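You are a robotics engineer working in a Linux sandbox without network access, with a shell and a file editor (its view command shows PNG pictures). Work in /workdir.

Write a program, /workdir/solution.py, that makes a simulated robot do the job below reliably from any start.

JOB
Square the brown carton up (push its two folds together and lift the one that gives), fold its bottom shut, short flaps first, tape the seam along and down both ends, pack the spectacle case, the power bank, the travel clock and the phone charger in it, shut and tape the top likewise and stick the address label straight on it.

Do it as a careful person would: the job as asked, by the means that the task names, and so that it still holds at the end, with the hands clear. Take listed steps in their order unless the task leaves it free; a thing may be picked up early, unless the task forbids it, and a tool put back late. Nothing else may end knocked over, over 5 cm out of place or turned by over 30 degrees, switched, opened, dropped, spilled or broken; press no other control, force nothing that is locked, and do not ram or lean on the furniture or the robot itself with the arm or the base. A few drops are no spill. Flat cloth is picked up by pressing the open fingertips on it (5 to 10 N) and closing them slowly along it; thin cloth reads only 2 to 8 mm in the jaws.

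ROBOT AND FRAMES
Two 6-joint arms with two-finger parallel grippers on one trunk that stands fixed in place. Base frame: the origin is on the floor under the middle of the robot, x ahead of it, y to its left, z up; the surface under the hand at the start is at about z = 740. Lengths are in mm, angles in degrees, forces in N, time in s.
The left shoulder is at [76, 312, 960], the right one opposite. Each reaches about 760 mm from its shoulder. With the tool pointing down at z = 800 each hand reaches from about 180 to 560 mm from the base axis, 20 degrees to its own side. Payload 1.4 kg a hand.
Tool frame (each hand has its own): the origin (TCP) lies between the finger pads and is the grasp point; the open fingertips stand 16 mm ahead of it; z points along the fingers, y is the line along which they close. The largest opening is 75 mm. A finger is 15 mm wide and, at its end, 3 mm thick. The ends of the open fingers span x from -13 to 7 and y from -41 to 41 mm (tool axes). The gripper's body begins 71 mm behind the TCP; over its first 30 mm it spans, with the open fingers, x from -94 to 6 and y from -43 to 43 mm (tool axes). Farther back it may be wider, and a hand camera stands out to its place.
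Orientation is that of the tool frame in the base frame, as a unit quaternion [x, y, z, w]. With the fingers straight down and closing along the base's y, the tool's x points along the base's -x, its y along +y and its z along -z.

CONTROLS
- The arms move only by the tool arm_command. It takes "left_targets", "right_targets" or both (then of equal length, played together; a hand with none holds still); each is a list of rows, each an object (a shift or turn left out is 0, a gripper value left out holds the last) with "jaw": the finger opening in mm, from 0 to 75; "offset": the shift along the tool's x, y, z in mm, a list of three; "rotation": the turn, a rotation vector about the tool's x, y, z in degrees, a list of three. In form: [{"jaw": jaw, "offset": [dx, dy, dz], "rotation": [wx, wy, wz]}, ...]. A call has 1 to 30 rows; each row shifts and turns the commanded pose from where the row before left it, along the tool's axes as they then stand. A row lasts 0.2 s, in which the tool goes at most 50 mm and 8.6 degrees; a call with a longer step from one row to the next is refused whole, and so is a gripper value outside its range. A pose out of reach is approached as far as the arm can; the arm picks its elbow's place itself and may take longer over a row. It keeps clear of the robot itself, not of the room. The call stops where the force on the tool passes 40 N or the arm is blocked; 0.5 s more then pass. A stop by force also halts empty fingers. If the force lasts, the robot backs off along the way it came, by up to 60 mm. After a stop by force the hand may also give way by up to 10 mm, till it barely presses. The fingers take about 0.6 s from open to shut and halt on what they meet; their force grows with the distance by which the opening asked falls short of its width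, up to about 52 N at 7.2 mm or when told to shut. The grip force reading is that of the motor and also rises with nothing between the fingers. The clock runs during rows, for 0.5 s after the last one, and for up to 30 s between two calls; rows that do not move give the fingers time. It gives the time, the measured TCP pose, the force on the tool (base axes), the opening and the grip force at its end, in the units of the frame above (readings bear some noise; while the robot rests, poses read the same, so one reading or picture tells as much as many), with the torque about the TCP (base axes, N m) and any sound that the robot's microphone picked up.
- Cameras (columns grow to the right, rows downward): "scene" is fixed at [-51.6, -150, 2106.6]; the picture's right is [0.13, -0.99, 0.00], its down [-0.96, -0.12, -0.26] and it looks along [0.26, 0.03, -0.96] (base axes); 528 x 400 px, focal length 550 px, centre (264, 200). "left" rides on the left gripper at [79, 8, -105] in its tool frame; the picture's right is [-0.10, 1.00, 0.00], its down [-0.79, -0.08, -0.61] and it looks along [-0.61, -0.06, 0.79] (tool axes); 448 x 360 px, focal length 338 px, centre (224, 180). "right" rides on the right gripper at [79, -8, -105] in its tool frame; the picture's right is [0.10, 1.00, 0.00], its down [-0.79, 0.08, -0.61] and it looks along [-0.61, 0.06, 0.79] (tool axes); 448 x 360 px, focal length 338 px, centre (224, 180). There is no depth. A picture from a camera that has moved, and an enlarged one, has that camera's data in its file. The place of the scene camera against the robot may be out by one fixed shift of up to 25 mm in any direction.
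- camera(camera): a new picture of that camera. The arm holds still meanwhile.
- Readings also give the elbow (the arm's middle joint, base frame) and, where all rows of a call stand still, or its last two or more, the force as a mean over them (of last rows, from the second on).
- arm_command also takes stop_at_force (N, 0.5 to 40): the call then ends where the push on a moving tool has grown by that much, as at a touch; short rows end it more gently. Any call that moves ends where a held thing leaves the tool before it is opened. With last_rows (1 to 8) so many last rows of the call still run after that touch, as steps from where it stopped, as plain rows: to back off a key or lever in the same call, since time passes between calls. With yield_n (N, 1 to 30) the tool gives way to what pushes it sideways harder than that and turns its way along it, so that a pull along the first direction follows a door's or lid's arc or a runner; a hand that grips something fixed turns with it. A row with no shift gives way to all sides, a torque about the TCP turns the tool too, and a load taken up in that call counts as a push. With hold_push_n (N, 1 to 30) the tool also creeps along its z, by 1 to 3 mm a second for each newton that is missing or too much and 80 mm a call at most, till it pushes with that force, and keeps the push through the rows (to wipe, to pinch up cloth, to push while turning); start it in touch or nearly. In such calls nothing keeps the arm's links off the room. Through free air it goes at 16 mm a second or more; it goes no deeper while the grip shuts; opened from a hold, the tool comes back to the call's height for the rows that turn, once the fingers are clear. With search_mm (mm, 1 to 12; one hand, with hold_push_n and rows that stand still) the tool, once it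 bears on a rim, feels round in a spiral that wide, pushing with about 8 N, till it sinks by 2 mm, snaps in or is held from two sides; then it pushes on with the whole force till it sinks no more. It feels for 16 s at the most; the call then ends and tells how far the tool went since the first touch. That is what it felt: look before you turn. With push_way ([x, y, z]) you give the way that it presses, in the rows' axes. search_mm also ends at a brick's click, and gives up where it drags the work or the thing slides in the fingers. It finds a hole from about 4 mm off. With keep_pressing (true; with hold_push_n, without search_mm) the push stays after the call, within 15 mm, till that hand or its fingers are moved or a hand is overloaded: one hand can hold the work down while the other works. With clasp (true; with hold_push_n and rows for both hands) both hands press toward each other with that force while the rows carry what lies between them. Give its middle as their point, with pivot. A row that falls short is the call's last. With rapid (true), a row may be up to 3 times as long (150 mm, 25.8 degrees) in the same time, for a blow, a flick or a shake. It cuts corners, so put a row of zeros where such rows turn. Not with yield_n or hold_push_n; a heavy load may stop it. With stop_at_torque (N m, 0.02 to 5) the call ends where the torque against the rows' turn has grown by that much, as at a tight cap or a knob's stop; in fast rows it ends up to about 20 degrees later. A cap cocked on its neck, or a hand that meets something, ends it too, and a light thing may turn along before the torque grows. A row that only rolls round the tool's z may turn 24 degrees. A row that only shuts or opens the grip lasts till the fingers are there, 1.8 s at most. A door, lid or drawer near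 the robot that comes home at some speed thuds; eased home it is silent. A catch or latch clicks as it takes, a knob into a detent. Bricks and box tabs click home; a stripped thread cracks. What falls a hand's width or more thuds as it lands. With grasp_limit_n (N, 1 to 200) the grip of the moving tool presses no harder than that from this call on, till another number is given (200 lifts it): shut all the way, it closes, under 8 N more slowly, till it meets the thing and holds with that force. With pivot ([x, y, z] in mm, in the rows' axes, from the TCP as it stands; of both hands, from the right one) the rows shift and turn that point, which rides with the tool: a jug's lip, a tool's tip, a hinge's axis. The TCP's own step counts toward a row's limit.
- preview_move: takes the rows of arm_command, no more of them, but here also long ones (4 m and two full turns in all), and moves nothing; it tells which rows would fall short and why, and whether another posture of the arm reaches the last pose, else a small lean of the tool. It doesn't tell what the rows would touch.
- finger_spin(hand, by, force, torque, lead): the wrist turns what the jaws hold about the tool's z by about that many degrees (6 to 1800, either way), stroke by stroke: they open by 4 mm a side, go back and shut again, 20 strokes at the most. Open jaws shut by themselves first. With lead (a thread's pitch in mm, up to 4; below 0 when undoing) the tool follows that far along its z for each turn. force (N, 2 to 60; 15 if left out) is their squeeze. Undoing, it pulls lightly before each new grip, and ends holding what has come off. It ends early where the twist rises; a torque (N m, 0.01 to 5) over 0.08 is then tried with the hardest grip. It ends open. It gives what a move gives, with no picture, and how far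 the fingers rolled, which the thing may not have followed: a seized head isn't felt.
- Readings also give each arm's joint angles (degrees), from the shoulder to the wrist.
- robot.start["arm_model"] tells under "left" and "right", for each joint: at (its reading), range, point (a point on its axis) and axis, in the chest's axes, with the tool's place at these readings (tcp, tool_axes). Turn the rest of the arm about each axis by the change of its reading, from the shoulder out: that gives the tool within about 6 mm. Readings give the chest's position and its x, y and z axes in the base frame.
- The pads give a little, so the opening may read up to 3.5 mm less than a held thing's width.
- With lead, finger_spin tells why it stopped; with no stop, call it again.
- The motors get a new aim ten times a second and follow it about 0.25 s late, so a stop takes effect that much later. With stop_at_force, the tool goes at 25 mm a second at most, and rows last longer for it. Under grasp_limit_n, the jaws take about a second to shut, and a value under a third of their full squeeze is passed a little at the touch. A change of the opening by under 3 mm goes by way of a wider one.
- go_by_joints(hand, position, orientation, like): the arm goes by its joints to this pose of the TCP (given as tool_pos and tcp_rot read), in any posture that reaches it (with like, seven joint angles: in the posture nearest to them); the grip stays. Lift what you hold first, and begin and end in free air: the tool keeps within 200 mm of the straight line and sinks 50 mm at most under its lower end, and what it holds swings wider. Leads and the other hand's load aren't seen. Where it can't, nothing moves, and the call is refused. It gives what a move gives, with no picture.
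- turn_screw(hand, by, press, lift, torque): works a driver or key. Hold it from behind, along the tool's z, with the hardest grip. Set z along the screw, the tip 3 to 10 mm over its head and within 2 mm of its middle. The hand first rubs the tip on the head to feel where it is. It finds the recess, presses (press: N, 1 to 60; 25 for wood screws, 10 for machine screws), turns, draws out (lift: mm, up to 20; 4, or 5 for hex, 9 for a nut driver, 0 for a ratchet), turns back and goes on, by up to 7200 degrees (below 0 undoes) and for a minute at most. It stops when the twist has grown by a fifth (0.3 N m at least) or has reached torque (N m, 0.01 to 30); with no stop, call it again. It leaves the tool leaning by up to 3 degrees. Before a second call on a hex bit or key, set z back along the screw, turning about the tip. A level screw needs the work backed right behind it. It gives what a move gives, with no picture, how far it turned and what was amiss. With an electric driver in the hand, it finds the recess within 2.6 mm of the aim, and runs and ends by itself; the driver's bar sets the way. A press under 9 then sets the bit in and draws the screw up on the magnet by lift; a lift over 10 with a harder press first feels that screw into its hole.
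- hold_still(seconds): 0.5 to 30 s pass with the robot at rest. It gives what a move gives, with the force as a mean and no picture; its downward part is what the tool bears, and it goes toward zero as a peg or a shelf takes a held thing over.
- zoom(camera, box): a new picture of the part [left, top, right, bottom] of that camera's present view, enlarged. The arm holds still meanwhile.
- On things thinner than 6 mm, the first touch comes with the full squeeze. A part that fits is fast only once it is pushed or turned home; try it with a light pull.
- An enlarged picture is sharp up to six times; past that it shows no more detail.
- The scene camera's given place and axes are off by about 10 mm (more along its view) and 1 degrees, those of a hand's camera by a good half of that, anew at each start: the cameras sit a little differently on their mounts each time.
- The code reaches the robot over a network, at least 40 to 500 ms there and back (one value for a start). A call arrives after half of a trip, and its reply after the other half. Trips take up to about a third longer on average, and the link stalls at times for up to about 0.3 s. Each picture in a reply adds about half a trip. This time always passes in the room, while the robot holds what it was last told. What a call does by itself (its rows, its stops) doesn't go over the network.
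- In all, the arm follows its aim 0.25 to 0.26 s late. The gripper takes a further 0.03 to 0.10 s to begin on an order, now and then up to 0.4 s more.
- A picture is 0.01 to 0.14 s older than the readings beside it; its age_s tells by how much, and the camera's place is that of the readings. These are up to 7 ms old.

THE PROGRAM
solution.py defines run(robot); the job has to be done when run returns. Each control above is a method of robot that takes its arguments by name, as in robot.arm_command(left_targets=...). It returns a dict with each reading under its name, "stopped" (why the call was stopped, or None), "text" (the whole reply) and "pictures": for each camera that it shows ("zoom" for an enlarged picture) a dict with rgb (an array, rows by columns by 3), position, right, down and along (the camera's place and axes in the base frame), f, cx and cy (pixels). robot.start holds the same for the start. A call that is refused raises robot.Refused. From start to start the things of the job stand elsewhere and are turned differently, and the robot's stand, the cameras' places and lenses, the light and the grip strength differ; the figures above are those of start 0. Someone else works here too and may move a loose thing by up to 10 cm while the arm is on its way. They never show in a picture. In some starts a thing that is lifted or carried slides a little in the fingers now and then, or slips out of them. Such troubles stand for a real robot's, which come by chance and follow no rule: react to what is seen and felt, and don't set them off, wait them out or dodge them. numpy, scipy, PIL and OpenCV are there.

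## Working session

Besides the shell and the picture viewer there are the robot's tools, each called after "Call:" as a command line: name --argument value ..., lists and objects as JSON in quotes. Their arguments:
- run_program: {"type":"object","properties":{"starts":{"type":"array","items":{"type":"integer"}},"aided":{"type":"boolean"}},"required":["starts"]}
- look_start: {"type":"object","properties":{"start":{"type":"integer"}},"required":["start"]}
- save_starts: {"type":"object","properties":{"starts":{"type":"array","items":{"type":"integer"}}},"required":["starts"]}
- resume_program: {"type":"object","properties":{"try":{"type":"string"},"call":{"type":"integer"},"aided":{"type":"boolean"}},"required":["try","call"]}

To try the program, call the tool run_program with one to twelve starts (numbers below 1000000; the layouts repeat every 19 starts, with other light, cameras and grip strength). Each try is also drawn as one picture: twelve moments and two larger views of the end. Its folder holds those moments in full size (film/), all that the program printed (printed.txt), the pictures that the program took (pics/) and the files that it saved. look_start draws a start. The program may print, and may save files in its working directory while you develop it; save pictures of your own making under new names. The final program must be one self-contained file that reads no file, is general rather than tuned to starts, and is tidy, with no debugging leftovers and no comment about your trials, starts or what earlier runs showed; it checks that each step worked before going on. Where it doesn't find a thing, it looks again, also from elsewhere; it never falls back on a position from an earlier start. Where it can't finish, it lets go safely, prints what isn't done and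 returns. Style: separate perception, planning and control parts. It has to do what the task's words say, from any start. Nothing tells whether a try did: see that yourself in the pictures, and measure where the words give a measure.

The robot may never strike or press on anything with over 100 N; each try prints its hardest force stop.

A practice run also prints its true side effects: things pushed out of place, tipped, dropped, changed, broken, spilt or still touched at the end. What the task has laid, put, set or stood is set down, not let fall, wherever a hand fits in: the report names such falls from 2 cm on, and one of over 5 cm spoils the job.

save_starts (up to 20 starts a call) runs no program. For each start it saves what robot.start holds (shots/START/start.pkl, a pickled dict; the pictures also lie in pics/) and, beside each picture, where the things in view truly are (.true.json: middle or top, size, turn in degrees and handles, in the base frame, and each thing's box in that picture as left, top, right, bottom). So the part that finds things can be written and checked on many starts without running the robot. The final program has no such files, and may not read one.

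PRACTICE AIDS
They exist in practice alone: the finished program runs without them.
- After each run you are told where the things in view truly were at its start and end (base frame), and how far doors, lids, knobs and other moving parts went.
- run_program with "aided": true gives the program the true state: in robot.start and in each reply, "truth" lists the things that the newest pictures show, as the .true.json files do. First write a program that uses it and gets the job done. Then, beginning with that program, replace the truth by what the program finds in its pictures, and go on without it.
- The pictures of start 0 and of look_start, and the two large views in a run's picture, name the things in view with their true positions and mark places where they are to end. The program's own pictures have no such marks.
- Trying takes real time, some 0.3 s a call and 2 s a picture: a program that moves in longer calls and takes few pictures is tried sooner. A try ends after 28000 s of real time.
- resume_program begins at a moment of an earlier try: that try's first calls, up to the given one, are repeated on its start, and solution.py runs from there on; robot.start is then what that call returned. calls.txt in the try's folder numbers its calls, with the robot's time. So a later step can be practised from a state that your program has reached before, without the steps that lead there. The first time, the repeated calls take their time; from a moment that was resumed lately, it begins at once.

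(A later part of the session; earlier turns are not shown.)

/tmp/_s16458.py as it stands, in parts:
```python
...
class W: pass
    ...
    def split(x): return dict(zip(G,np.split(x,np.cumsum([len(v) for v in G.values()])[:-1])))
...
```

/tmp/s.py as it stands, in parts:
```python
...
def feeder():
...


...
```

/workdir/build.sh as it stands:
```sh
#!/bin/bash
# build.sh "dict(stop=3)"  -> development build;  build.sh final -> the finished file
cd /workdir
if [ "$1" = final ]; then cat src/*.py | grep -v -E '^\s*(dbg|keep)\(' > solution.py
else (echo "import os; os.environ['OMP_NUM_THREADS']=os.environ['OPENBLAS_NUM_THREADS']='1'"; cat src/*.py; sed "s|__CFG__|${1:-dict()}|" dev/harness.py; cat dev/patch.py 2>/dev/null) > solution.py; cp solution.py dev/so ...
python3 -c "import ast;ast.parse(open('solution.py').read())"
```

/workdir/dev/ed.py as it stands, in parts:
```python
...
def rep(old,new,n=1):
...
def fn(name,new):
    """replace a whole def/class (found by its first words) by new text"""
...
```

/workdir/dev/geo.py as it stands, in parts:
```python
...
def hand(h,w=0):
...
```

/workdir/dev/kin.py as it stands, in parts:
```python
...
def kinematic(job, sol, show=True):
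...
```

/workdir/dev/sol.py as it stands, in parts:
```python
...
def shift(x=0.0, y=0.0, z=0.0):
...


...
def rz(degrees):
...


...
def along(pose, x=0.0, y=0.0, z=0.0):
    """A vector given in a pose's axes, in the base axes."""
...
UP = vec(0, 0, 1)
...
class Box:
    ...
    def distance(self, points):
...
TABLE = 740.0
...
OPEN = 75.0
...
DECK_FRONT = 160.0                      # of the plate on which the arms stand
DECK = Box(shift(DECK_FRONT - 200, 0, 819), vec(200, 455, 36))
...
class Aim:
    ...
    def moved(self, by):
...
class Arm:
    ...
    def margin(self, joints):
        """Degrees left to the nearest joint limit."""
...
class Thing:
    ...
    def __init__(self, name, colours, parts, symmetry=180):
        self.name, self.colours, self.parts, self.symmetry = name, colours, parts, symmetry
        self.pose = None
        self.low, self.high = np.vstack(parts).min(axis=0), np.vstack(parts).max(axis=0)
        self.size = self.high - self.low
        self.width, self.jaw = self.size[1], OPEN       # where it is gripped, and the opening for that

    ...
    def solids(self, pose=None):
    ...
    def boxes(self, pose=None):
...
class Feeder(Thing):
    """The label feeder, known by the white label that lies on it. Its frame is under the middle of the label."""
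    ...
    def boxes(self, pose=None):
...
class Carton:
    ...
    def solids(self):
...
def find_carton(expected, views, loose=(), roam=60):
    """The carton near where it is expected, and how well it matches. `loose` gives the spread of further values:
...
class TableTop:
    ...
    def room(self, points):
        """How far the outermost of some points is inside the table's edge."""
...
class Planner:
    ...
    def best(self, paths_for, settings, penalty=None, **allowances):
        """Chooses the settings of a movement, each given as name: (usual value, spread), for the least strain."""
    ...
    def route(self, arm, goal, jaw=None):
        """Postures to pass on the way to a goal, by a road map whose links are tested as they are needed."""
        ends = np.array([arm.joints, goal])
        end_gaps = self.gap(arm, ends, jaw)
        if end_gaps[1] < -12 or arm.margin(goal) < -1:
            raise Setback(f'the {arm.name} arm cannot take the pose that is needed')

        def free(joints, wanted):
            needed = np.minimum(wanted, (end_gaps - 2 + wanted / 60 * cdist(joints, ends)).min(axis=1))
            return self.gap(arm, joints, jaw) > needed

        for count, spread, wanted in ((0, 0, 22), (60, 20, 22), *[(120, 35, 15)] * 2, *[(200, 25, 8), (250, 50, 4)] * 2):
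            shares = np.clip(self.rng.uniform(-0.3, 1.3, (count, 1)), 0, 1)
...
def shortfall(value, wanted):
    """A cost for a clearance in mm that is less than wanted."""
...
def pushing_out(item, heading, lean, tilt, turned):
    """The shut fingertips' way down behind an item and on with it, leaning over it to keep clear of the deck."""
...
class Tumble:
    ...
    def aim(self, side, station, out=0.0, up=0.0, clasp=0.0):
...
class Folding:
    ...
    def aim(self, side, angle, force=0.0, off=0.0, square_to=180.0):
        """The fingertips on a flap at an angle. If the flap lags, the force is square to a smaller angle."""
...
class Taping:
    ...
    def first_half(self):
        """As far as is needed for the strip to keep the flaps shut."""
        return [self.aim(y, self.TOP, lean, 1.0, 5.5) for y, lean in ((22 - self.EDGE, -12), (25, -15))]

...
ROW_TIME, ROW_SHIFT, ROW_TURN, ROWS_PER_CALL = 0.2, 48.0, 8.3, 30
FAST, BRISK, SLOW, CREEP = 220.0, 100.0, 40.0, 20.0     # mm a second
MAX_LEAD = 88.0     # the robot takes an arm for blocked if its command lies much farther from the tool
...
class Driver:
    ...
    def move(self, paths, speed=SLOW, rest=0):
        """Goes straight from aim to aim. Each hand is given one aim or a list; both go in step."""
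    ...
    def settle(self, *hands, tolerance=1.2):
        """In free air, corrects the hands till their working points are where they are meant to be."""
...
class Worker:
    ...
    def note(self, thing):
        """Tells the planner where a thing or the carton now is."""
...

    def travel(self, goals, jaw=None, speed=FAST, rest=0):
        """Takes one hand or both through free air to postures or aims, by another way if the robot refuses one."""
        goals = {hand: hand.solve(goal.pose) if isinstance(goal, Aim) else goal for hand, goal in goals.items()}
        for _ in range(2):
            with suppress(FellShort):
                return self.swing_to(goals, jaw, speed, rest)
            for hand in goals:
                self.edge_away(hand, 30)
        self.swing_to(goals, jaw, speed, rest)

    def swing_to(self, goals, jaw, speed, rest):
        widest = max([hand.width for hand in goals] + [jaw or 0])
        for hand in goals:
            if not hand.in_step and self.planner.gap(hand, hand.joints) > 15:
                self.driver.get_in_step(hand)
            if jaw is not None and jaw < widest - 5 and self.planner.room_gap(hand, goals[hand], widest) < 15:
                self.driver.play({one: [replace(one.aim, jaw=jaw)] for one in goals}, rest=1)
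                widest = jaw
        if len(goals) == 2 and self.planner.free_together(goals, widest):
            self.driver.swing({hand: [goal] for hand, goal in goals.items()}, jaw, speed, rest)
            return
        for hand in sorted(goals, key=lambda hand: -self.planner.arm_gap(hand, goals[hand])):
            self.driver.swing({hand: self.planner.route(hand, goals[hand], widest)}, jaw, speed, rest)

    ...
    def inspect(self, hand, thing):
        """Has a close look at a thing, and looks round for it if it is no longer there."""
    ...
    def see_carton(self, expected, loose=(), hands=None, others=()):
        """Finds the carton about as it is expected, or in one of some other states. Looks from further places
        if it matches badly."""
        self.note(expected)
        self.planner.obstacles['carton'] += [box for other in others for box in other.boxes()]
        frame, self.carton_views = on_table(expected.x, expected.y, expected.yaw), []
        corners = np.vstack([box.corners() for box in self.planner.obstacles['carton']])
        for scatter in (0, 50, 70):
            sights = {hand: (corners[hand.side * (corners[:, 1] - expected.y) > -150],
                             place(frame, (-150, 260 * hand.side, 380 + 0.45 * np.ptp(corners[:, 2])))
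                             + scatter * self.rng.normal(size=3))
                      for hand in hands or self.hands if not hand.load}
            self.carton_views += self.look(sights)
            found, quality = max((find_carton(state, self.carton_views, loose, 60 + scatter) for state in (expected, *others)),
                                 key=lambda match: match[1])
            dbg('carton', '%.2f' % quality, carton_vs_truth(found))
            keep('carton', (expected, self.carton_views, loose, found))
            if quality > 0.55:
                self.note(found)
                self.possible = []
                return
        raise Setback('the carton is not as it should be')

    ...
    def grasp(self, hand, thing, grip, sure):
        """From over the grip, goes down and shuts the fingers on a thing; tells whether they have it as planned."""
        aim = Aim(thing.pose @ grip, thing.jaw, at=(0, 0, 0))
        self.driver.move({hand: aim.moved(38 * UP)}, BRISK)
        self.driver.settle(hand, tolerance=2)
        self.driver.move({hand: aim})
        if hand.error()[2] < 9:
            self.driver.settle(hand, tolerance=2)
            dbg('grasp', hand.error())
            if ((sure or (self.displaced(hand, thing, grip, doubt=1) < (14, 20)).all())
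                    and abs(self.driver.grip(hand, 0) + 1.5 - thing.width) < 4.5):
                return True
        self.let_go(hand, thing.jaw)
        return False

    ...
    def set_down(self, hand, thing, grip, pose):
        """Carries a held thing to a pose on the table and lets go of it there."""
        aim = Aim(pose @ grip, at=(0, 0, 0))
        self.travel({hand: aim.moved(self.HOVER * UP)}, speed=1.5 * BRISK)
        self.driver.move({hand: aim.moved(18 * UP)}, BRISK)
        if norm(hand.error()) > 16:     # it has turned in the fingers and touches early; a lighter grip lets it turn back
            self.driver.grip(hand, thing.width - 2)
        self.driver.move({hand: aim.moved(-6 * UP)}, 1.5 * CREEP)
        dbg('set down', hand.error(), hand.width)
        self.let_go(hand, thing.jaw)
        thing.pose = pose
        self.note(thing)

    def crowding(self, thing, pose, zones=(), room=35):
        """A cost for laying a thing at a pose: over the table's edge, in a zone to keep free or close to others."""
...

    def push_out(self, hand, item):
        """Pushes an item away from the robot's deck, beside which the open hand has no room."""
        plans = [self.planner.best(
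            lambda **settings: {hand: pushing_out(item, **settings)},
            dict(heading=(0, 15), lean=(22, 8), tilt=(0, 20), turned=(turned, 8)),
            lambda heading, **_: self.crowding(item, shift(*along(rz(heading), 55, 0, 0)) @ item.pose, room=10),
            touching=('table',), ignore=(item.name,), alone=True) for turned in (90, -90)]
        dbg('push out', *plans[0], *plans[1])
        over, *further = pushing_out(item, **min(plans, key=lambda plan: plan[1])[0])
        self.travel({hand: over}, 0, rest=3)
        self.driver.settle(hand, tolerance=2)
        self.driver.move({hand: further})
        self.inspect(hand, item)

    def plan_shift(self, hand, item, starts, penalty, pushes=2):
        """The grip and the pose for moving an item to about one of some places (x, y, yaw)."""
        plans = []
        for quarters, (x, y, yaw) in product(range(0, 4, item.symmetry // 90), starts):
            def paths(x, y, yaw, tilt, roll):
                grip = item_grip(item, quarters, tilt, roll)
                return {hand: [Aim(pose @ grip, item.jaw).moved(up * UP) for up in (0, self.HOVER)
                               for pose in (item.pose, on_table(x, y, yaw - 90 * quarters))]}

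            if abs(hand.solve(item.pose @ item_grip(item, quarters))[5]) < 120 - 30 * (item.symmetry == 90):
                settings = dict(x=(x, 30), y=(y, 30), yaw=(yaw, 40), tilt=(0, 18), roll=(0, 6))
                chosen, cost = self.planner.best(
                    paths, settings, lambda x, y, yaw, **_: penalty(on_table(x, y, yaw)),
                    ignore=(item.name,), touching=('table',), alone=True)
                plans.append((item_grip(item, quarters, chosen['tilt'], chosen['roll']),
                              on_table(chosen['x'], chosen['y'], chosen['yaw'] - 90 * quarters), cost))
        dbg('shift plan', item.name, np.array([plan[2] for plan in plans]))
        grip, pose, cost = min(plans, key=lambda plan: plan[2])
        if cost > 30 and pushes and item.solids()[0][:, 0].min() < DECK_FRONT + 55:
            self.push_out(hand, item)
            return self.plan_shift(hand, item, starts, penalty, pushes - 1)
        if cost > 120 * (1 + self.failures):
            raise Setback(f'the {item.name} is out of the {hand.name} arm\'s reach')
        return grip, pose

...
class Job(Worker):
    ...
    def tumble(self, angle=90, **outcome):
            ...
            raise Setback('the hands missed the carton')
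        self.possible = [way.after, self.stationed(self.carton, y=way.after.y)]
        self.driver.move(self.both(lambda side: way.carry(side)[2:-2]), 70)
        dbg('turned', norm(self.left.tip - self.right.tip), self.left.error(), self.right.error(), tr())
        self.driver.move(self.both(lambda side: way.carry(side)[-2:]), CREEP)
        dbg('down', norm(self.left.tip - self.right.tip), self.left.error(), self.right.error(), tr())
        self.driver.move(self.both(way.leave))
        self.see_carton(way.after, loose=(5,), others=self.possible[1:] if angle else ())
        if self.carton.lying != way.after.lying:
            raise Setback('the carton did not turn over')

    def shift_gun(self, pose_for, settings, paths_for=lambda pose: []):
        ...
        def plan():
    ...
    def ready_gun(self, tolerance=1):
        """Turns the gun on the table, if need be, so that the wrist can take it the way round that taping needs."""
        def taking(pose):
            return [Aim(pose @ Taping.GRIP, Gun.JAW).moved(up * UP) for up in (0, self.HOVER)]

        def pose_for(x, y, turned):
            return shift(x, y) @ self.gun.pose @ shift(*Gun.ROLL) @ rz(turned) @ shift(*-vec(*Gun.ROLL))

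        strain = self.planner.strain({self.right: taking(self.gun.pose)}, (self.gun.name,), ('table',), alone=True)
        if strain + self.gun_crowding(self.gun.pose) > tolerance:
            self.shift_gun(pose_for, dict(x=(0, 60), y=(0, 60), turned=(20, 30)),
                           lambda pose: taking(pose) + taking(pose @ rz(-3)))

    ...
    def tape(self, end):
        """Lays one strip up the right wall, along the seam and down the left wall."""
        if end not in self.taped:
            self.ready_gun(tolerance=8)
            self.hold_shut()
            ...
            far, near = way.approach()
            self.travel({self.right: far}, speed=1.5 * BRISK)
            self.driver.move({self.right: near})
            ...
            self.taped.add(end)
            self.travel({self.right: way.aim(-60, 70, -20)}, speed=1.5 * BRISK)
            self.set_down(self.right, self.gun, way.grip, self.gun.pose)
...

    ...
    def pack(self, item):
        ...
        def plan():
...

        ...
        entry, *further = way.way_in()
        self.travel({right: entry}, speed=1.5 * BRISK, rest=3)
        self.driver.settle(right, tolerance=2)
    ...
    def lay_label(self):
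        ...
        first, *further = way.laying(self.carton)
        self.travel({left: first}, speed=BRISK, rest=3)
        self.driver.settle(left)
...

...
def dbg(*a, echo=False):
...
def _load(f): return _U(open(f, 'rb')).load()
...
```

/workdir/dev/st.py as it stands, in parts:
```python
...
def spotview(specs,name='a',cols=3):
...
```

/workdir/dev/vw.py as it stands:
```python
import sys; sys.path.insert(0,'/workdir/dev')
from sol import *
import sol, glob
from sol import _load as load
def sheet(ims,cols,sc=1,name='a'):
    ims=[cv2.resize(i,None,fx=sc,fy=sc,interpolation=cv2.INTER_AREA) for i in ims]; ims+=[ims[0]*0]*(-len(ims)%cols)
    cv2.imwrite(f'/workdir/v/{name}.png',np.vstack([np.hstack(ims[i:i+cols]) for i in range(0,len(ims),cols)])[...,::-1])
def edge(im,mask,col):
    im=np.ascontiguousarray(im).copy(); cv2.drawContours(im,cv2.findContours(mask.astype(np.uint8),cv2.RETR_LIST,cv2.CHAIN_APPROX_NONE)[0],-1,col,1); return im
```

```bash
cd /workdir && dev/s 106 31 471 570 150 | grep -v "^[0-9]* arm" ; dev/s 106 17 672 680 250; dev/s 106 15 140 152 250; dev/py <<'EOF'
import glob
k31=[int(f.split('k_')[1][:4]) for f in sorted(glob.glob('runs/106_start31/k_*_spot.pkl'))]; k31=[k for k in k31 if 471<k<525]; print(k31)
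spotview([('106_start17',83),('106_start17',92),('106_start17',123)]+[('106_start31',k) for k in k31[-5:]],cols=4)
EOF
```

```text
471 hol 
# 471 DONE 13 clock 975.2 real 1287.9 cpu 102.2
# 471 STEP 14 packing the phone charger
# 471 packing phone charger {yaw=1.1} 0.7 
# 472 shift plan phone charger [20.1 21.2]
# 475 spot phone charger 1.0 571,107/-58 err -0.5,-6.8/0.9
# 486 spot phone charger 1.0 571,103/-59 err -0.4,-11.2/0.0
# 486 shift plan phone charger [28. 29.7]
# 498 spot phone charger 0.9 571,102/-58 err 0.3,-11.8/1.0
# 498 shift plan phone charger [29.4 30.5]
# 501 spot phone charger 1.0 571,106/-58 err 0.1,-8.1/1.1
# 512 spot phone charger 0.7 577,99/-62 err 6.0,-14.6/-3.2
# 512 shift plan phone charger [47.8 48.6]
# 521 spot phone charger 1.0 570,103/-60 err -0.8,-10.8/-0.5
# 521 SETBACK the phone charger could not be gripped | <lambda>:2646 pack:2519 pick_up:2025 plan:2515
# 526 carton 0.75 415,-127/-2.1 c91.2 f[0 0 0 0] err [-3.6 -3.1 1.9] | 
# 526 packing phone charger {yaw=1.0} 0.6 
# 527 shift plan phone charger [27.4 28.5]
# 530 spot phone charger 1.0 571,107/-58 err -0.1,-7.0/0.7
# 537 grasp [0.5 0.8 1.1]
# 538 spot phone charger 0.5 571,107/-58 err -0.3,-7.0/0.7
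# 543 set down [-0.5 -2.2 12.7] 42.8
# 550 spot phone charger 1.0 358,68/-4 err 3.4,-3.7/0.2
# 554 grasp [-0.5 0.4 -0.8]
# 555 spot phone charger 0.9 359,69/-4 err 4.2,-3.3/0.1
# 562 placed [-1. 0.7 1.1] harger 401,-118,786 y-1 t2
# 565 out harger 400,-118,785 y-1 t2
# 569 carton 0.76 414,-127/-2.0 c91.2 f[0 0 0 0] err [-3.8 -2.7 1.9] | 
# 569 seen 0.60
570 hol 
# 570 DONE 14 clock 1199.0 real 1529.6 cpu 180.8
# 570 STEP 15 folding the short top flaps
# 570 tumble {middle=-10.3 skew=-4.3 short_by=-0.0 x=-0.1 z=5.6 turning_x=-0.1 yaw=-0.1} 0.7 pen0.0
672 arm r[400,190,868] w22 
673 arm l[356,-113,893] w0 
674 arm l[271,380,1020] w0 
675 arm r[402,134,1008] w22 !! heard: snap
# 675 parted [-1.6 -1.1 -6.1] ['rip', 'snap']
676 arm r[394,-283,1086] w22 !! stopped in row 28 (right hand): the arm was blocked; the commanded pose is now the measured one
# 676 lead r 64/13 [ -1 -1 -2 -10 -1 0]
# 676 SETBACK stopped in row 28 (right hand): the arm was blocked; the commanded pose is now the measured one | <lambda>:2639 tape:2435 travel:1799 swing_to:1816
677 arm r[394,-283,1086] w22 
678 arm l[273,379,1018] w0 r[397,-284,1104] w22 
679 go_ l[273,380,1019] w0 
680 arm l[270,377,1018] w0 
# 141 carton 0.87 339,-319/0.4 c2.0 f[0 0 0 0] err [-1.3 1.1 -0.3] | 
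# 141 squaring 0 {x=-3.5 left_tilt=38.0 left_late_tilt=51.5 left_lean=-7.2 right_tilt=32.3 right_lean=-14.3} 1.8 
142 arm l[338,-113,799] w0 r[330,-538,796] w0 
143 arm l[337,-114,766] w0 r[330,-537,762] w0 
144 arm l[335,-110,756] w0 r[330,-537,752] w0 
# 144 levels [ 0.2 203. 1.7 -2.3 -203.2 3.2]
145 arm r[336,-498,761] w0 
# 145 contact [ -0.2 203.1 1.6 2.8 -166.6 12.1] 8 1.0
146 arm l[335,-115,761] w0 r[336,-494,765] w0 
# 146 0.0 152.1 [ 1.9 204.4 1.9 4. -169. 16.3] 
147 arm l[335,-115,761] w0 r[332,-493,775] w0 
# 147 5 152.1 [ 2.2 204.2 2.1 1.4 -167.9 26.7] 
148 arm l[335,-115,761] w0 r[332,-490,792] w0 
# 148 12 152.8 [ 1.9 204.3 1.9 0.8 -164.8 43.6] 
149 arm l[335,-112,758] w0 r[333,-496,804] w0 !! stopped in row 3 (left hand): the arm was blocked; the commanded pose is now the measured one
# 149 lead l 96/18 [ 3 -2 -3 -13 -6 3] lead r 93/23 [ 3 1 3 14 -10 5]
# 149 SETBACK stopped in row 3 (left hand): the arm was blocked; the commanded pose is now the measured one | square_up:2221 move:1731 play:1717
150 arm l[335,-112,758] w0 r[330,-491,807] w0 
151 arm l[334,-113,823] w0 
152 arm l[237,-119,1068] w75 r[254,-454,1051] w75 
[475, 486, 498, 501, 512, 521]
```

View /workdir/v/a.png

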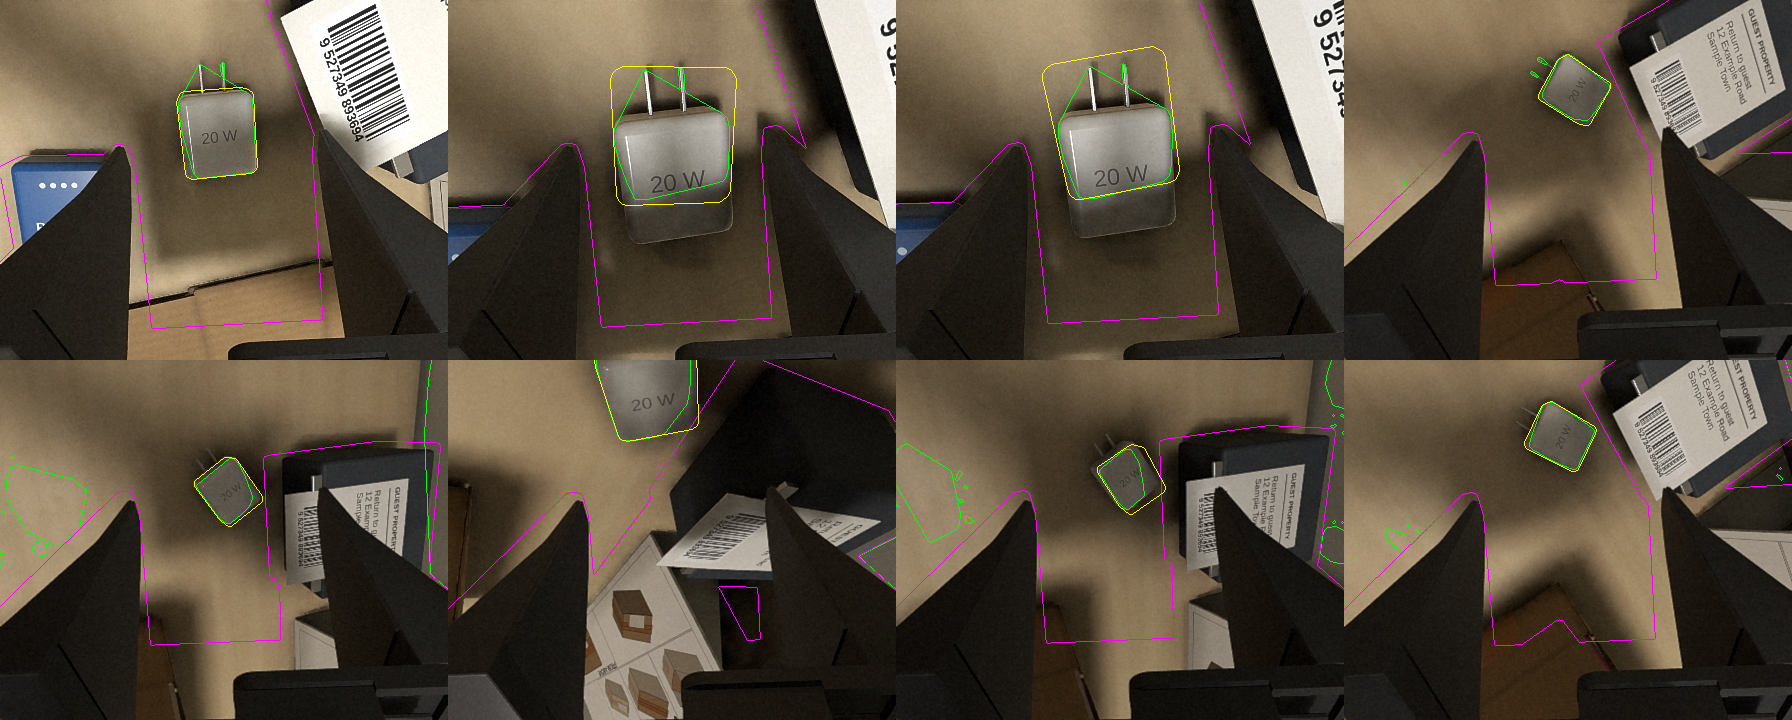

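```bash
cd /workdir && python3 - <<'EOF'
import glob,re,collections
D=collections.defaultdict(list)
for f in sorted(glob.glob('runs/10[0-6]_start*/log.txt')):
    step='';prev=''
    for l in open(f):
        m=re.match(r'# \d+ STEP \d+ (.*)',l)
        if m: step=m[1]
        if re.match(r'# \d+ lead',l):
            for h,d,a in re.findall(r'lead (\w) (\d+)/(\d+)',l): D[step,h].append(d+('B' if 'blocked' in prev else 'F' if 'stopped' in prev else ''))
        prev=l
for k,v in D.items(): print(k,len(v),sorted(v,key=lambda s:-int(s.strip('BF')))[:14],[s for s in v if 'B' in s])
EOF
sed -n '/^class Squaring/,/^class Tumble/p' src/55_movements.py; grep -h "blocked" runs/*/log.txt | grep -o "stopped.*" | cut -c1-250 | sed 's/[0-9]\+/N/g' | sort | uniq -c
```

```text
('folding the long bottom flaps', 'l') 5 ['117B', '98', '96', '96', '95'] ['117B']
('taping the bottom', 'l') 13 ['492', '98', '97', '97', '97', '97', '97', '97', '97', '96', '96', '95', '1F'] []
('taping the top', 'l') 3 ['98', '96', '95'] []
('folding the long bottom flaps', 'r') 1 ['36B'] ['36B']
('making room', 'l') 2 ['22F', '3F'] []
('calibrating', 'l') 1 ['5B'] ['5B']
('calibrating', 'r') 1 ['5B'] ['5B']
('squaring the carton up', 'l') 3 ['96B', '47F', '32F'] ['96B']
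('squaring the carton up', 'r') 3 ['93B', '89F', '85F'] ['93B']
('taping the bottom', 'r') 2 ['9F', '2F'] []
('taping the top', 'r') 1 ['64B'] ['64B']
('laying the tape gun ready', 'r') 1 ['5F'] []
class Squaring:
    """The left fingertips stop the carton's left fold while the right ones lift the other and carry it over.

    As it begins to open, both slide it away from the robot by `slide`, or its flaps would catch under the deck.
    """

    FOLD = (LENGTH + WIDTH) / 2
    ANGLES, FORCES = (0, 5, 12, 19, 28, 40, 60, 75, 90), (15, 15, 15, 14, 11, 8, 4, 3, 3)

    def __init__(self, carton, slide, x, left_tilt, left_late_tilt, left_lean, right_tilt, right_lean):
        self.carton, self.slide, self.x = carton, slide, x
        self.first_angle = carton.corner if carton.corner > 7 else 0.0
        self.frame = on_table(carton.x, carton.y, carton.yaw) @ shift(x)
        self.left_tilts, self.left_lean = (left_tilt, left_late_tilt), left_lean
        self.right_attitude = rx(right_tilt) @ ry(right_lean) @ DOWN
        self.left_fold = (LENGTH + WIDTH * cos(self.first_angle)) / 2

    def slid(self, angle):
        return np.interp(angle - self.first_angle, (4, 12), (0, self.slide))

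    def left(self, out=0.0, up=0.0, force=(0, 0, 0), angle=0.0):
        late = np.interp(angle, (35, 60), (0, 1))
        attitude = rx(-np.interp(late, (0, 1), self.left_tilts)) @ ry(self.left_lean) @ DOWN
        return tip_aim(self.frame, (self.slid(angle), self.left_fold + out, up + 2 * late), attitude, 0, force)

    def right(self, out=0.0, up=0.0, force=(0, 0, 0), angle=0.0):
        point = (self.slid(angle), self.left_fold - LENGTH - WIDTH * cos(angle) - out, WIDTH * sin(angle) + up)
        return tip_aim(self.frame, point, self.right_attitude, 0, force)

    def push(self, angle):
        """The force along the line from the right fold to the left one. With less, the whole carton would rise."""
        return np.interp(angle, self.ANGLES, self.FORCES) * unit(vec(0, LENGTH + WIDTH * cos(angle), -WIDTH * sin(angle)))

    def stages(self):
        return [self.first_angle] + [angle for angle in self.ANGLES if angle > self.first_angle + 3]

    def opened_to(self, corner):
        x, y, _ = place(self.frame, (self.slide - self.x, self.left_fold - 5 - (LENGTH + WIDTH * cos(corner)) / 2, 0))
        return replace(self.carton, x=x, y=y, corner=corner)


class Tumble:
     13 stopped in row N (left hand): the arm was blocked (hand on something outside); the commanded pose is now the measured one
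      1 stopped in row N (left hand): the arm was blocked (hand on something outside); the commanded pose is now the measured one | <lambda>:N fold:N push_flaps:N move:N
      3 stopped in row N (left hand): the arm was blocked (hand on something outside); the commanded pose is now the measured one | square_up:N move:N play:N
      4 stopped in row N (left hand): the arm was blocked; the commanded pose is now the measured one
      1 stopped in row N (left hand): the arm was blocked; the commanded pose is now the measured one | calibrate:N travel:N swing:N play:N
      2 stopped in row N (left hand): the arm was blocked; the commanded pose is now the measured one | square_up:N move:N play:N
      1 stopped in row N (right hand): the arm was blocked; the commanded pose is now the measured one
      1 stopped in row N (right hand): the arm was blocked; the commanded pose is now the measured one | <lambda>:N tape:N travel:N swing_to:N
```

```bash
cd /workdir && python3 - <<'EOF'
import sys; sys.path.insert(0,'dev')
from ed import *
rep('''        self.width, self.jaw = self.size[1], OPEN       # where it is gripped, and the opening for that''',
'''        self.width = self.size[1]                   # where it is gripped
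        self.jaw = min(self.width + 20, OPEN)       # the opening for that''')
rep('''        for scatter in (0, 50, 70):
            sights''','''        for scatter, enough in ((0, 0.78), (50, 0.68), (70, 0.55)):
            sights''')
rep('''            found, quality = max((find_carton(state, self.carton_views, loose, 60 + scatter) for state in (expected, *others)),
                                 key=lambda match: match[1])
''','''            matches = [find_carton(state, self.carton_views, loose, 60 + scatter) for state in (expected, *others)]
            found, quality = max(matches, key=lambda match: match[1] + 0.02 * (match is matches[0]))
''')
rep('''            if quality > 0.55:
                self.note(found)''','''            if quality > enough:
                self.note(found)''')
rep('''        if self.carton.lying != way.after.lying:
''','''        if self.carton.lying != way.after.lying:
            self.possible = [way.after]
''')
rep('''doubt=1) < (14, 20)).all())''','''doubt=1) < 20).all())''')
rep('''        self.travel({hand: aim.moved(self.HOVER * UP)}, speed=1.5 * BRISK)''','''        self.travel({hand: aim.moved(self.HOVER * UP)})''')
rep('''self.travel({self.right: far}, speed=1.5 * BRISK)''','''self.travel({self.right: far})''')
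rep('''way.aim(-60, 70, -20)}, speed=1.5 * BRISK)''','''way.aim(-60, 70, -20)})''')
rep('''self.travel({right: entry}, speed=1.5 * BRISK, rest=3)''','''self.travel({right: entry}, rest=3)''')
rep('''self.travel({left: first}, speed=BRISK, rest=3)''','''self.travel({left: first}, rest=3)''')
rep('''def travel(self, goals, jaw=None, speed=FAST, rest=0):''','''def travel(self, goals, jaw=None, rest=0):''')
rep('''self.swing_to(goals, jaw, speed, rest)''','''self.swing_to(goals, jaw, rest)''',2)
rep('''    def swing_to(self, goals, jaw, speed, rest):
''','''    def swing_to(self, goals, jaw, rest):
        speed = BRISK if any(hand.load for hand in goals) else FAST
''')
rep('''FAST, BRISK, SLOW, CREEP = 220.0,''','''FAST, BRISK, SLOW, CREEP = 190.0,''')
rep('''arm.margin(goal) < -1:''','''arm.margin(goal) < -5:''')
rep('''lean, 1.0, 5.5) for y, lean in ((22 - self.EDGE, -12), (25, -15))]''','''lean, push, 5.5) for y, lean, push in ((22 - self.EDGE, -12, 1.0), (23, -15, 0.6))]''')
rep('''lambda pose: taking(pose) + taking(pose @ rz(-3)))''','''lambda pose: taking(pose) + taking(shift(10, -10) @ pose @ rz(-3)))''')
fn('push_out','''    def push_out(self, hand, item):
        """Pushes an item away from the robot's deck or the feeder, beside which the open hand has no room."""
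        def penalty(heading, **_):
            pose = shift(*along(rz(heading), 60)) @ item.pose
            return self.crowding(item, pose, room=10) + shortfall(self.elbow_room(item, pose), 70) / 4

        plans = [self.planner.best(lambda **settings: {hand: pushing_out(item, **settings)},
                                   dict(heading=(heading, 20), lean=(22, 8), tilt=(0, 20), turned=(turned, 8)),
                                   penalty, touching=('table',), ignore=(item.name,), alone=True)
                 for heading in sorted(range(0, 360, 45), key=penalty)[:3] for turned in (90, -90)]
        dbg('push out', *[part for plan in plans for part in plan])
        over, *further = pushing_out(item, **min(plans, key=lambda plan: plan[1])[0])
        self.travel({hand: over}, 0, rest=3)
        self.driver.settle(hand, tolerance=2)
        self.driver.move({hand: further})
        self.inspect(hand, item)

    def elbow_room(self, item, pose):
        """How far an item at a pose is from what overhangs the table: the robot's deck and the label."""
        over = item.solids(pose)[0] * (1, 1, 0) + (TABLE + Feeder.LABEL[2]) * UP
        return min(box.distance(over).min() for box in (DECK, *self.feeder.boxes()))
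''')
rep('''        if cost > 30 and pushes and item.solids()[0][:, 0].min() < DECK_FRONT + 55:''','''        if cost > 15 and pushes and self.elbow_room(item, item.pose) < 50:''')
EOF
./build.sh "dict()"; dev/py <<'EOF'
from kin import kinematic
import time
for run,k,i in (('106_start17',2,3),('106_start31',14,3),('106_start16',2,1)):
    job=sol._load(f'runs/{run}/state_{k}.pkl')[0]
    kinematic(job,sol); it=job.items[i]; it.jaw=min(it.width+20,75); t=time.time()
    print(run,job.elbow_room(it,it.pose))
    try: job.plan_shift(job.left,it,[(340,120,0)],lambda p:0,0)
    except Setback as e: print(e)
    job.push_out(job.left,it); print(time.time()-t)
EOF
```

```text
106_start17 15.105792796124021
shift plan phone charger [14.2 34.4]
push out {heading=220.2 lean=27.9 tilt=-22.9 turned=87.8} 5.4  pen0.6 {heading=195.3 lean=31.6 tilt=38.2 turned=-104.0} 80.0 l3J6=114 l2s13:table=0 l2s20:s label=0 pen25.5 {heading=143.7 lean=22.0 tilt=-0.1 turned=90.0} 2.9  pen2.6 {heading=143.5 lean=27.8 tilt=-28.8 turned=-89.2} 11.3  pen2.7 {heading=148.9 lean=22.1 tilt=0.8 turned=89.9} 13.0  pen4.7 {heading=148.8 lean=28.6 tilt=-27.5 turned=-89.3} 21.0  pen4.6
22.97220540046692
106_start31 0.0
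shift plan phone charger [18.6]
push out {heading=163.3 lean=29.6 tilt=7.2 turned=85.3} 12.4 l2s9:s label=5 pen4.4 {heading=171.9 lean=25.6 tilt=14.4 turned=-86.7} 8.5 l1s4:s label=6 pen4.0 {heading=133.8 lean=23.4 tilt=12.6 turned=91.0} 6.8  pen6.0 {heading=163.2 lean=28.9 tilt=15.3 turned=-84.9} 17.1 l1s4:s label=5 pen4.4 {heading=210.4 lean=30.5 tilt=-33.7 turned=93.5} 29.8 l2s11:s label=3 pen9.0 {heading=199.9 lean=18.9 tilt=18.3 turned=-98.7} 19.2 l3J6=116 l2s0:s label=5 pen5.6
23.046550035476685
106_start16 25.814891827547797
shift plan power bank [110.9]
push out {heading=-2.5 lean=30.8 tilt=7.1 turned=79.6} 46.7 l2J6=115 G0l1s-45=8 pen0.0 {heading=4.2 lean=33.4 tilt=-5.0 turned=-85.5} 31.2 G0l2s-42=10 pen0.0 {heading=102.5 lean=4.2 tilt=-39.9 turned=109.3} 296.7 l3J6=-113 G0l3s-34=4 pen69.7 {heading=16.3 lean=28.2 tilt=11.8 turned=-85.6} 42.0 G0l1s-46=8 pen0.0 {heading=299.4 lean=22.7 tilt=23.9 turned=81.1} 21.7 l3s12:table=6 l2s13:le case=4 G0l2s-18=14 pen4.5 {heading=354.7 lean=34.2 tilt=-22.0 turned=-94.9} 64.6 G0l1s-46=8 pen0.0
27.372589349746704
```

```bash
cd /workdir && python3 - <<'EOF'
import sys; sys.path.insert(0,'dev')
from ed import *
rep('key=penalty)[:3] for turned','key=penalty)[:2] for turned')
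rep('if cost > 15 and pushes','if cost > 10 and pushes')
EOF
./build.sh "dict()"; (SKIP=2 STOP=10 timeout 500 python3 dev/dryrun.py 12 | tail -5 | cut -c1-300)
```

```text
== 12 flat 490,-195/0 st 420,-122 feeder 660,70/0 cpu 71 7r-lim-1
    4:squaring 0 {x=10.1 left_tilt=40.7 left_late_tilt=50.0 left_lean=1.0 right_tilt=31.7 right_lean=-13.3} 5.1 
    6:fold {x=-35.8 left_lean=-11.3 right_lean=-11.3 left_tilt=8.0 right_tilt=8.0} 8.9  pen5.2
    7:fold {y=14.6 left_tilt=41.4 left_lean=-18.0 first_tilt=63.4 last_tilt=41.8 first_lean=9.9 last_lean=10.1} 28.4 r2J4=85 r4*J4=86 pen2.5
```

Call:
run_program --starts '[35,36,50,38,39,42,43,44,45,47,49,51]' --aided true

```text
start 35: the program ran to its end; ended at 1659 s after 703 calls; force stops 0; side effects: none; picture: runs/107_start35/film.png
truly, at the start (base frame, mm): spectacle case middle [288.0, 232.0, 757.0], turned 174.0 degrees; brown carton inside top [295.0, -195.0, 818.0], turned -90.0 degrees; power bank middle [216.0, 51.0, 751.0], turned 1.0 degrees; travel clock middle [511.0, 181.0, 753.0], turned -37.0 degrees; phone charger middle [401.0, 166.0, 754.0], turned -56.0 degrees; address label middle [510.0, 70.0, 815.0], turned -90.0 degrees; brown carton left wall middle [340.0, -160.0, 748.0], turned to 2.0 degrees (shut 90.0, open 0.0); brown carton left bottom flap middle [255.0, -160.0, 748.0], turned to 0.0 degrees (shut 90.0, open 0.0); brown carton front bottom flap middle [251.0, -195.0, 742.0], turned to 0.0 degrees (shut 90.0, open 0.0); brown carton left top flap middle [425.0, -160.0, 748.0], turned to 0.0 degrees (shut 90.0, open 0.0); brown carton front top flap middle [429.0, -195.0, 742.0], turned to 0.0 degrees (shut 90.0, open 0.0); brown carton back wall middle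 [340.0, -345.0, 751.0], turned to 178.0 degrees (shut 90.0, open 0.0); carton leaflet middle [568.0, -260.0, 883.0], turned -90.0 degrees; brown carton back bottom flap middle [251.0, -345.0, 751.0], turned to 0.0 degrees (shut 90.0, open 0.0); brown carton back top flap middle [429.0, -345.0, 751.0], turned to 0.0 degrees (shut 90.0, open 0.0); label feeder middle [536.0, 70.0, 777.0], turned -90.0 degrees
truly, at the end (base frame, mm): brown carton middle [483.0, -122.0, 792.0], turned -89.0 degrees; address label middle [375.0, -113.0, 845.0], turned 180.0 degrees; brown carton right top flap middle [407.0, -197.0, 839.0], turned to 90.0 degrees (shut 90.0, open 0.0); brown carton right wall middle [407.0, -235.0, 792.0], turned to 90.0 degrees (shut 90.0, open 0.0); brown carton back top flap middle [367.0, -123.0, 843.0], turned to 90.3 degrees (shut 90.0, open 0.0); brown carton back wall middle [329.0, -124.0, 792.0], turned to 90.0 degrees (shut 90.0, open 0.0); red tape gun middle [380.0, -590.0, 769.0], turned 5.0 degrees; brown carton front top flap middle [444.0, -123.0, 843.0], turned to 90.2 degrees (shut 90.0, open 0.0); carton leaflet middle [568.0, -260.0, 883.0], turned -90.0 degrees; brown carton left top flap middle [405.0, -49.0, 839.0], turned to 90.0 degrees (shut 90.0, open 0.0)
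truly, parts that move: brown carton left wall turns from 90 (shut) to 0 (open) degrees: 2 at the start, 2 to 135 on the way, 90 at the end; brown carton left bottom flap turns from 90 (shut) to 0 (open) degrees: 0 at the start, 0 to 157.3 on the way, 89.7 at the end; brown carton front bottom flap turns from 90 (shut) to 0 (open) degrees: 0 at the start, -0.1 to 90.7 on the way, 90 at the end; brown carton left top flap turns from 90 (shut) to 0 (open) degrees: 0 at the start, 0 to 138.6 on the way, 90 at the end; brown carton front top flap turns from 90 (shut) to 0 (open) degrees: 0 at the start, -1.2 to 90.3 on the way, 90.2 at the end; brown carton back wall turns from 90 (shut) to 0 (open) degrees: 178 at the start, 45 to 178 on the way, 90 at the end; brown carton back bottom flap turns from 90 (shut) to 0 (open) degrees: 0 at the start, 0 to 90.6 on the way, 90 at the end; brown carton back top flap turns from 90 (shut) to 0 (open) degrees: 0 at the start, -1.3 to 90.3 on the way, 90.3 at the end
1@50 2@79 3@102 4@120 5@150 6@163 7@194 8@213 9@285 10@298 11@311 12@355 <400 stopped in row 7 (right hand): the held thing left the tool;> 13@449 14@490 15@529 16@559 17@579 18@637 19@652 20@673 21@696 22@701 23@703 real 2523 cpu 222

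start 36: the program ran to its end; ended at 1612 s after 690 calls; force stops 1, the hardest at 40 N; side effects: none; picture: runs/107_start36/film.png
truly, at the start (base frame, mm): spectacle case middle [544.0, 212.0, 757.0], turned 34.0 degrees; brown carton inside top [394.0, -200.0, 818.0], turned -98.0 degrees; power bank middle [349.0, -17.0, 751.0], turned -18.0 degrees; travel clock middle [403.0, 223.0, 753.0], turned 112.0 degrees; phone charger middle [455.0, 21.0, 754.0], turned -12.0 degrees; address label middle [550.0, 33.0, 815.0], turned -80.0 degrees; brown carton front bottom flap middle [350.0, -194.0, 742.0], turned to 0.0 degrees (shut 90.0, open 0.0); brown carton left bottom flap middle [358.0, -160.0, 748.0], turned to 0.0 degrees (shut 90.0, open 0.0); brown carton back bottom flap middle [330.0, -343.0, 751.0], turned to 0.0 degrees (shut 90.0, open 0.0); brown carton left wall middle [443.0, -171.0, 748.0], turned to 2.0 degrees (shut 90.0, open 0.0); brown carton back wall middle [418.0, -355.0, 751.0], turned to 178.0 degrees (shut 90.0, open 0.0); brown carton right bottom flap middle [329.0, -378.0, 744.0], turned to -0.0 degrees (shut 90.0, open 0.0); brown carton right wall middle [414.0, -390.0, 744.0], turned to 2.0 degrees (shut 90.0, open 0.0); brown carton left top flap middle [527.0, -183.0, 748.0], turned to 0.0 degrees (shut 90.0, open 0.0); brown carton front top flap middle [526.0, -218.0, 742.0], turned to 0.0 degrees (shut 90.0, open 0.0); brown carton back top flap middle [506.0, -366.0, 751.0], turned to 0.0 degrees (shut 90.0, open 0.0)
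truly, at the end (base frame, mm): brown carton middle [491.0, -135.0, 792.0], turned -89.0 degrees; address label middle [386.0, -129.0, 845.0], turned -179.0 degrees; brown carton right top flap middle [415.0, -210.0, 839.0], turned to 89.9 degrees (shut 90.0, open 0.0); brown carton right wall middle [416.0, -248.0, 792.0], turned to 89.7 degrees (shut 90.0, open 0.0); brown carton back top flap middle [376.0, -137.0, 843.0], turned to 90.2 degrees (shut 90.0, open 0.0); brown carton back wall middle [337.0, -138.0, 792.0], turned to 90.3 degrees (shut 90.0, open 0.0); brown carton front top flap middle [453.0, -136.0, 843.0], turned to 90.1 degrees (shut 90.0, open 0.0); brown carton left top flap middle [413.0, -63.0, 839.0], turned to 89.9 degrees (shut 90.0, open 0.0); red tape gun middle [492.0, -606.0, 769.0], turned 24.0 degrees; carton leaflet middle [662.0, -267.0, 883.0], turned -90.0 degrees; brown carton left wall middle [413.0, -25.0, 792.0], turned to 89.7 degrees (shut 90.0, open 0.0)
truly, parts that move: brown carton front bottom flap turns from 90 (shut) to 0 (open) degrees: 0 at the start, 0 to 90.6 on the way, 90 at the end; brown carton left bottom flap turns from 90 (shut) to 0 (open) degrees: 0 at the start, 0 to 154.8 on the way, 89.7 at the end; brown carton back bottom flap turns from 90 (shut) to 0 (open) degrees: 0 at the start, 0 to 90.5 on the way, 90 at the end; brown carton left wall turns from 90 (shut) to 0 (open) degrees: 2 at the start, 2 to 135.1 on the way, 89.7 at the end; brown carton back wall turns from 90 (shut) to 0 (open) degrees: 178 at the start, 45 to 178 on the way, 90.3 at the end; brown carton right bottom flap turns from 90 (shut) to 0 (open) degrees: -0 at the start, -0 to 154.8 on the way, 89.7 at the end; brown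 carton right wall turns from 90 (shut) to 0 (open) degrees: 2 at the start, 2 to 135.1 on the way, 89.7 at the end; brown carton left top flap turns from 90 (shut) to 0 (open) degrees: 0 at the start, 0 to 138.7 on the way, 89.9 at the end
1@52 2@81 3@126 4@142 5@172 6@186 7@220 8@240 9@315 10@328 11@341 12@383 13@412 14@455 15@500 16@531 17@551 18@607 19@622 20@643 <649 stopped in row 4 (right hand): the force on the tool passed > 21@683 22@688 23@690 real 2426 cpu 156

start 50: the program ran to its end; ended at 1661 s after 694 calls; force stops 0; side effects: none; picture: runs/107_start50/film.png
truly, at the start (base frame, mm): spectacle case middle [369.0, 173.0, 757.0], turned 14.0 degrees; brown carton inside top [445.0, -195.0, 818.0], turned -90.0 degrees; power bank middle [445.0, 24.0, 751.0], turned 100.0 degrees; travel clock middle [546.0, 218.0, 753.0], turned -15.0 degrees; phone charger middle [571.0, 114.0, 754.0], turned 31.0 degrees; address label middle [660.0, 70.0, 815.0], turned -90.0 degrees; brown carton front bottom flap middle [401.0, -195.0, 742.0], turned to 0.0 degrees (shut 90.0, open 0.0); brown carton left bottom flap middle [405.0, -160.0, 748.0], turned to 0.0 degrees (shut 90.0, open 0.0); brown carton back bottom flap middle [401.0, -345.0, 751.0], turned to 0.0 degrees (shut 90.0, open 0.0); brown carton left wall middle [490.0, -160.0, 748.0], turned to 2.0 degrees (shut 90.0, open 0.0); brown carton back wall middle [490.0, -345.0, 751.0], turned to 178.0 degrees (shut 90.0, open 0.0); brown carton left top flap middle [575.0, -160.0, 748.0], turned to 0.0 degrees (shut 90.0, open 0.0); brown carton front top flap middle [579.0, -195.0, 742.0], turned to 0.0 degrees (shut 90.0, open 0.0); brown carton back top flap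 middle [579.0, -345.0, 751.0], turned to 0.0 degrees (shut 90.0, open 0.0); carton leaflet middle [718.0, -260.0, 883.0], turned -90.0 degrees
truly, at the end (base frame, mm): brown carton middle [496.0, -118.0, 792.0], turned -89.0 degrees; address label middle [660.0, 70.0, 815.0], turned -90.0 degrees; label feeder middle [686.0, 70.0, 777.0], turned -90.0 degrees; brown carton left top flap middle [418.0, -47.0, 839.0], turned to 90.5 degrees (shut 90.0, open 0.0); brown carton left wall middle [416.0, -8.0, 792.0], turned to 89.5 degrees (shut 90.0, open 0.0); brown carton front top flap middle [458.0, -119.0, 843.0], turned to 90.4 degrees (shut 90.0, open 0.0); brown carton right top flap middle [420.0, -194.0, 837.0], turned to 92.9 degrees (shut 90.0, open 0.0); brown carton right wall middle [421.0, -232.0, 792.0], turned to 89.5 degrees (shut 90.0, open 0.0); brown carton back top flap middle [380.0, -122.0, 843.0], turned to 90.3 degrees (shut 90.0, open 0.0); brown carton back wall middle [342.0, -122.0, 792.0], turned to 90.5 degrees (shut 90.0, open 0.0); carton leaflet middle [718.0, -260.0, 883.0], turned -90.0 degrees; red tape gun middle [476.0, -643.0, 769.0], turned 27.0 degrees
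truly, parts that move: brown carton front bottom flap turns from 90 (shut) to 0 (open) degrees: 0 at the start, 0 to 90.7 on the way, 90 at the end; brown carton left bottom flap turns from 90 (shut) to 0 (open) degrees: 0 at the start, 0 to 154.8 on the way, 89.7 at the end; brown carton back bottom flap turns from 90 (shut) to 0 (open) degrees: 0 at the start, 0 to 90.6 on the way, 90 at the end; brown carton left wall turns from 90 (shut) to 0 (open) degrees: 2 at the start, 2 to 135 on the way, 89.5 at the end; brown carton back wall turns from 90 (shut) to 0 (open) degrees: 178 at the start, 45 to 178 on the way, 90.5 at the end; brown carton left top flap turns from 90 (shut) to 0 (open) degrees: 0 at the start, 0 to 138.5 on the way, 90.5 at the end; brown carton front top flap turns from 90 (shut) to 0 (open) degrees: 0 at the start, -4.5 to 90.5 on the way, 90.4 at the end; brown carton back top flap turns from 90 (shut) to 0 (open) degrees: 0 at the start, -0.2 to 90.5 on the way, 90.3 at the end
1@50 2@79 3@95 <111 stopped in row 3 (right hand): the held thing left the tool;> 4@143 5@173 6@186 7@217 8@236 <276 the tape did not run on> 9@353 10@369 11@383 12@428 13@475 14@528 15@579 16@610 17@630 18@690 FAIL 18 taking the label 694 ValueError('zero-size array to reduction operation minimum which has no identity')
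real 2495 cpu 214

start 38: the program ran to its end; ended at 1816 s after 774 calls; force stops 0; side effects: none; picture: runs/107_start38/film.png
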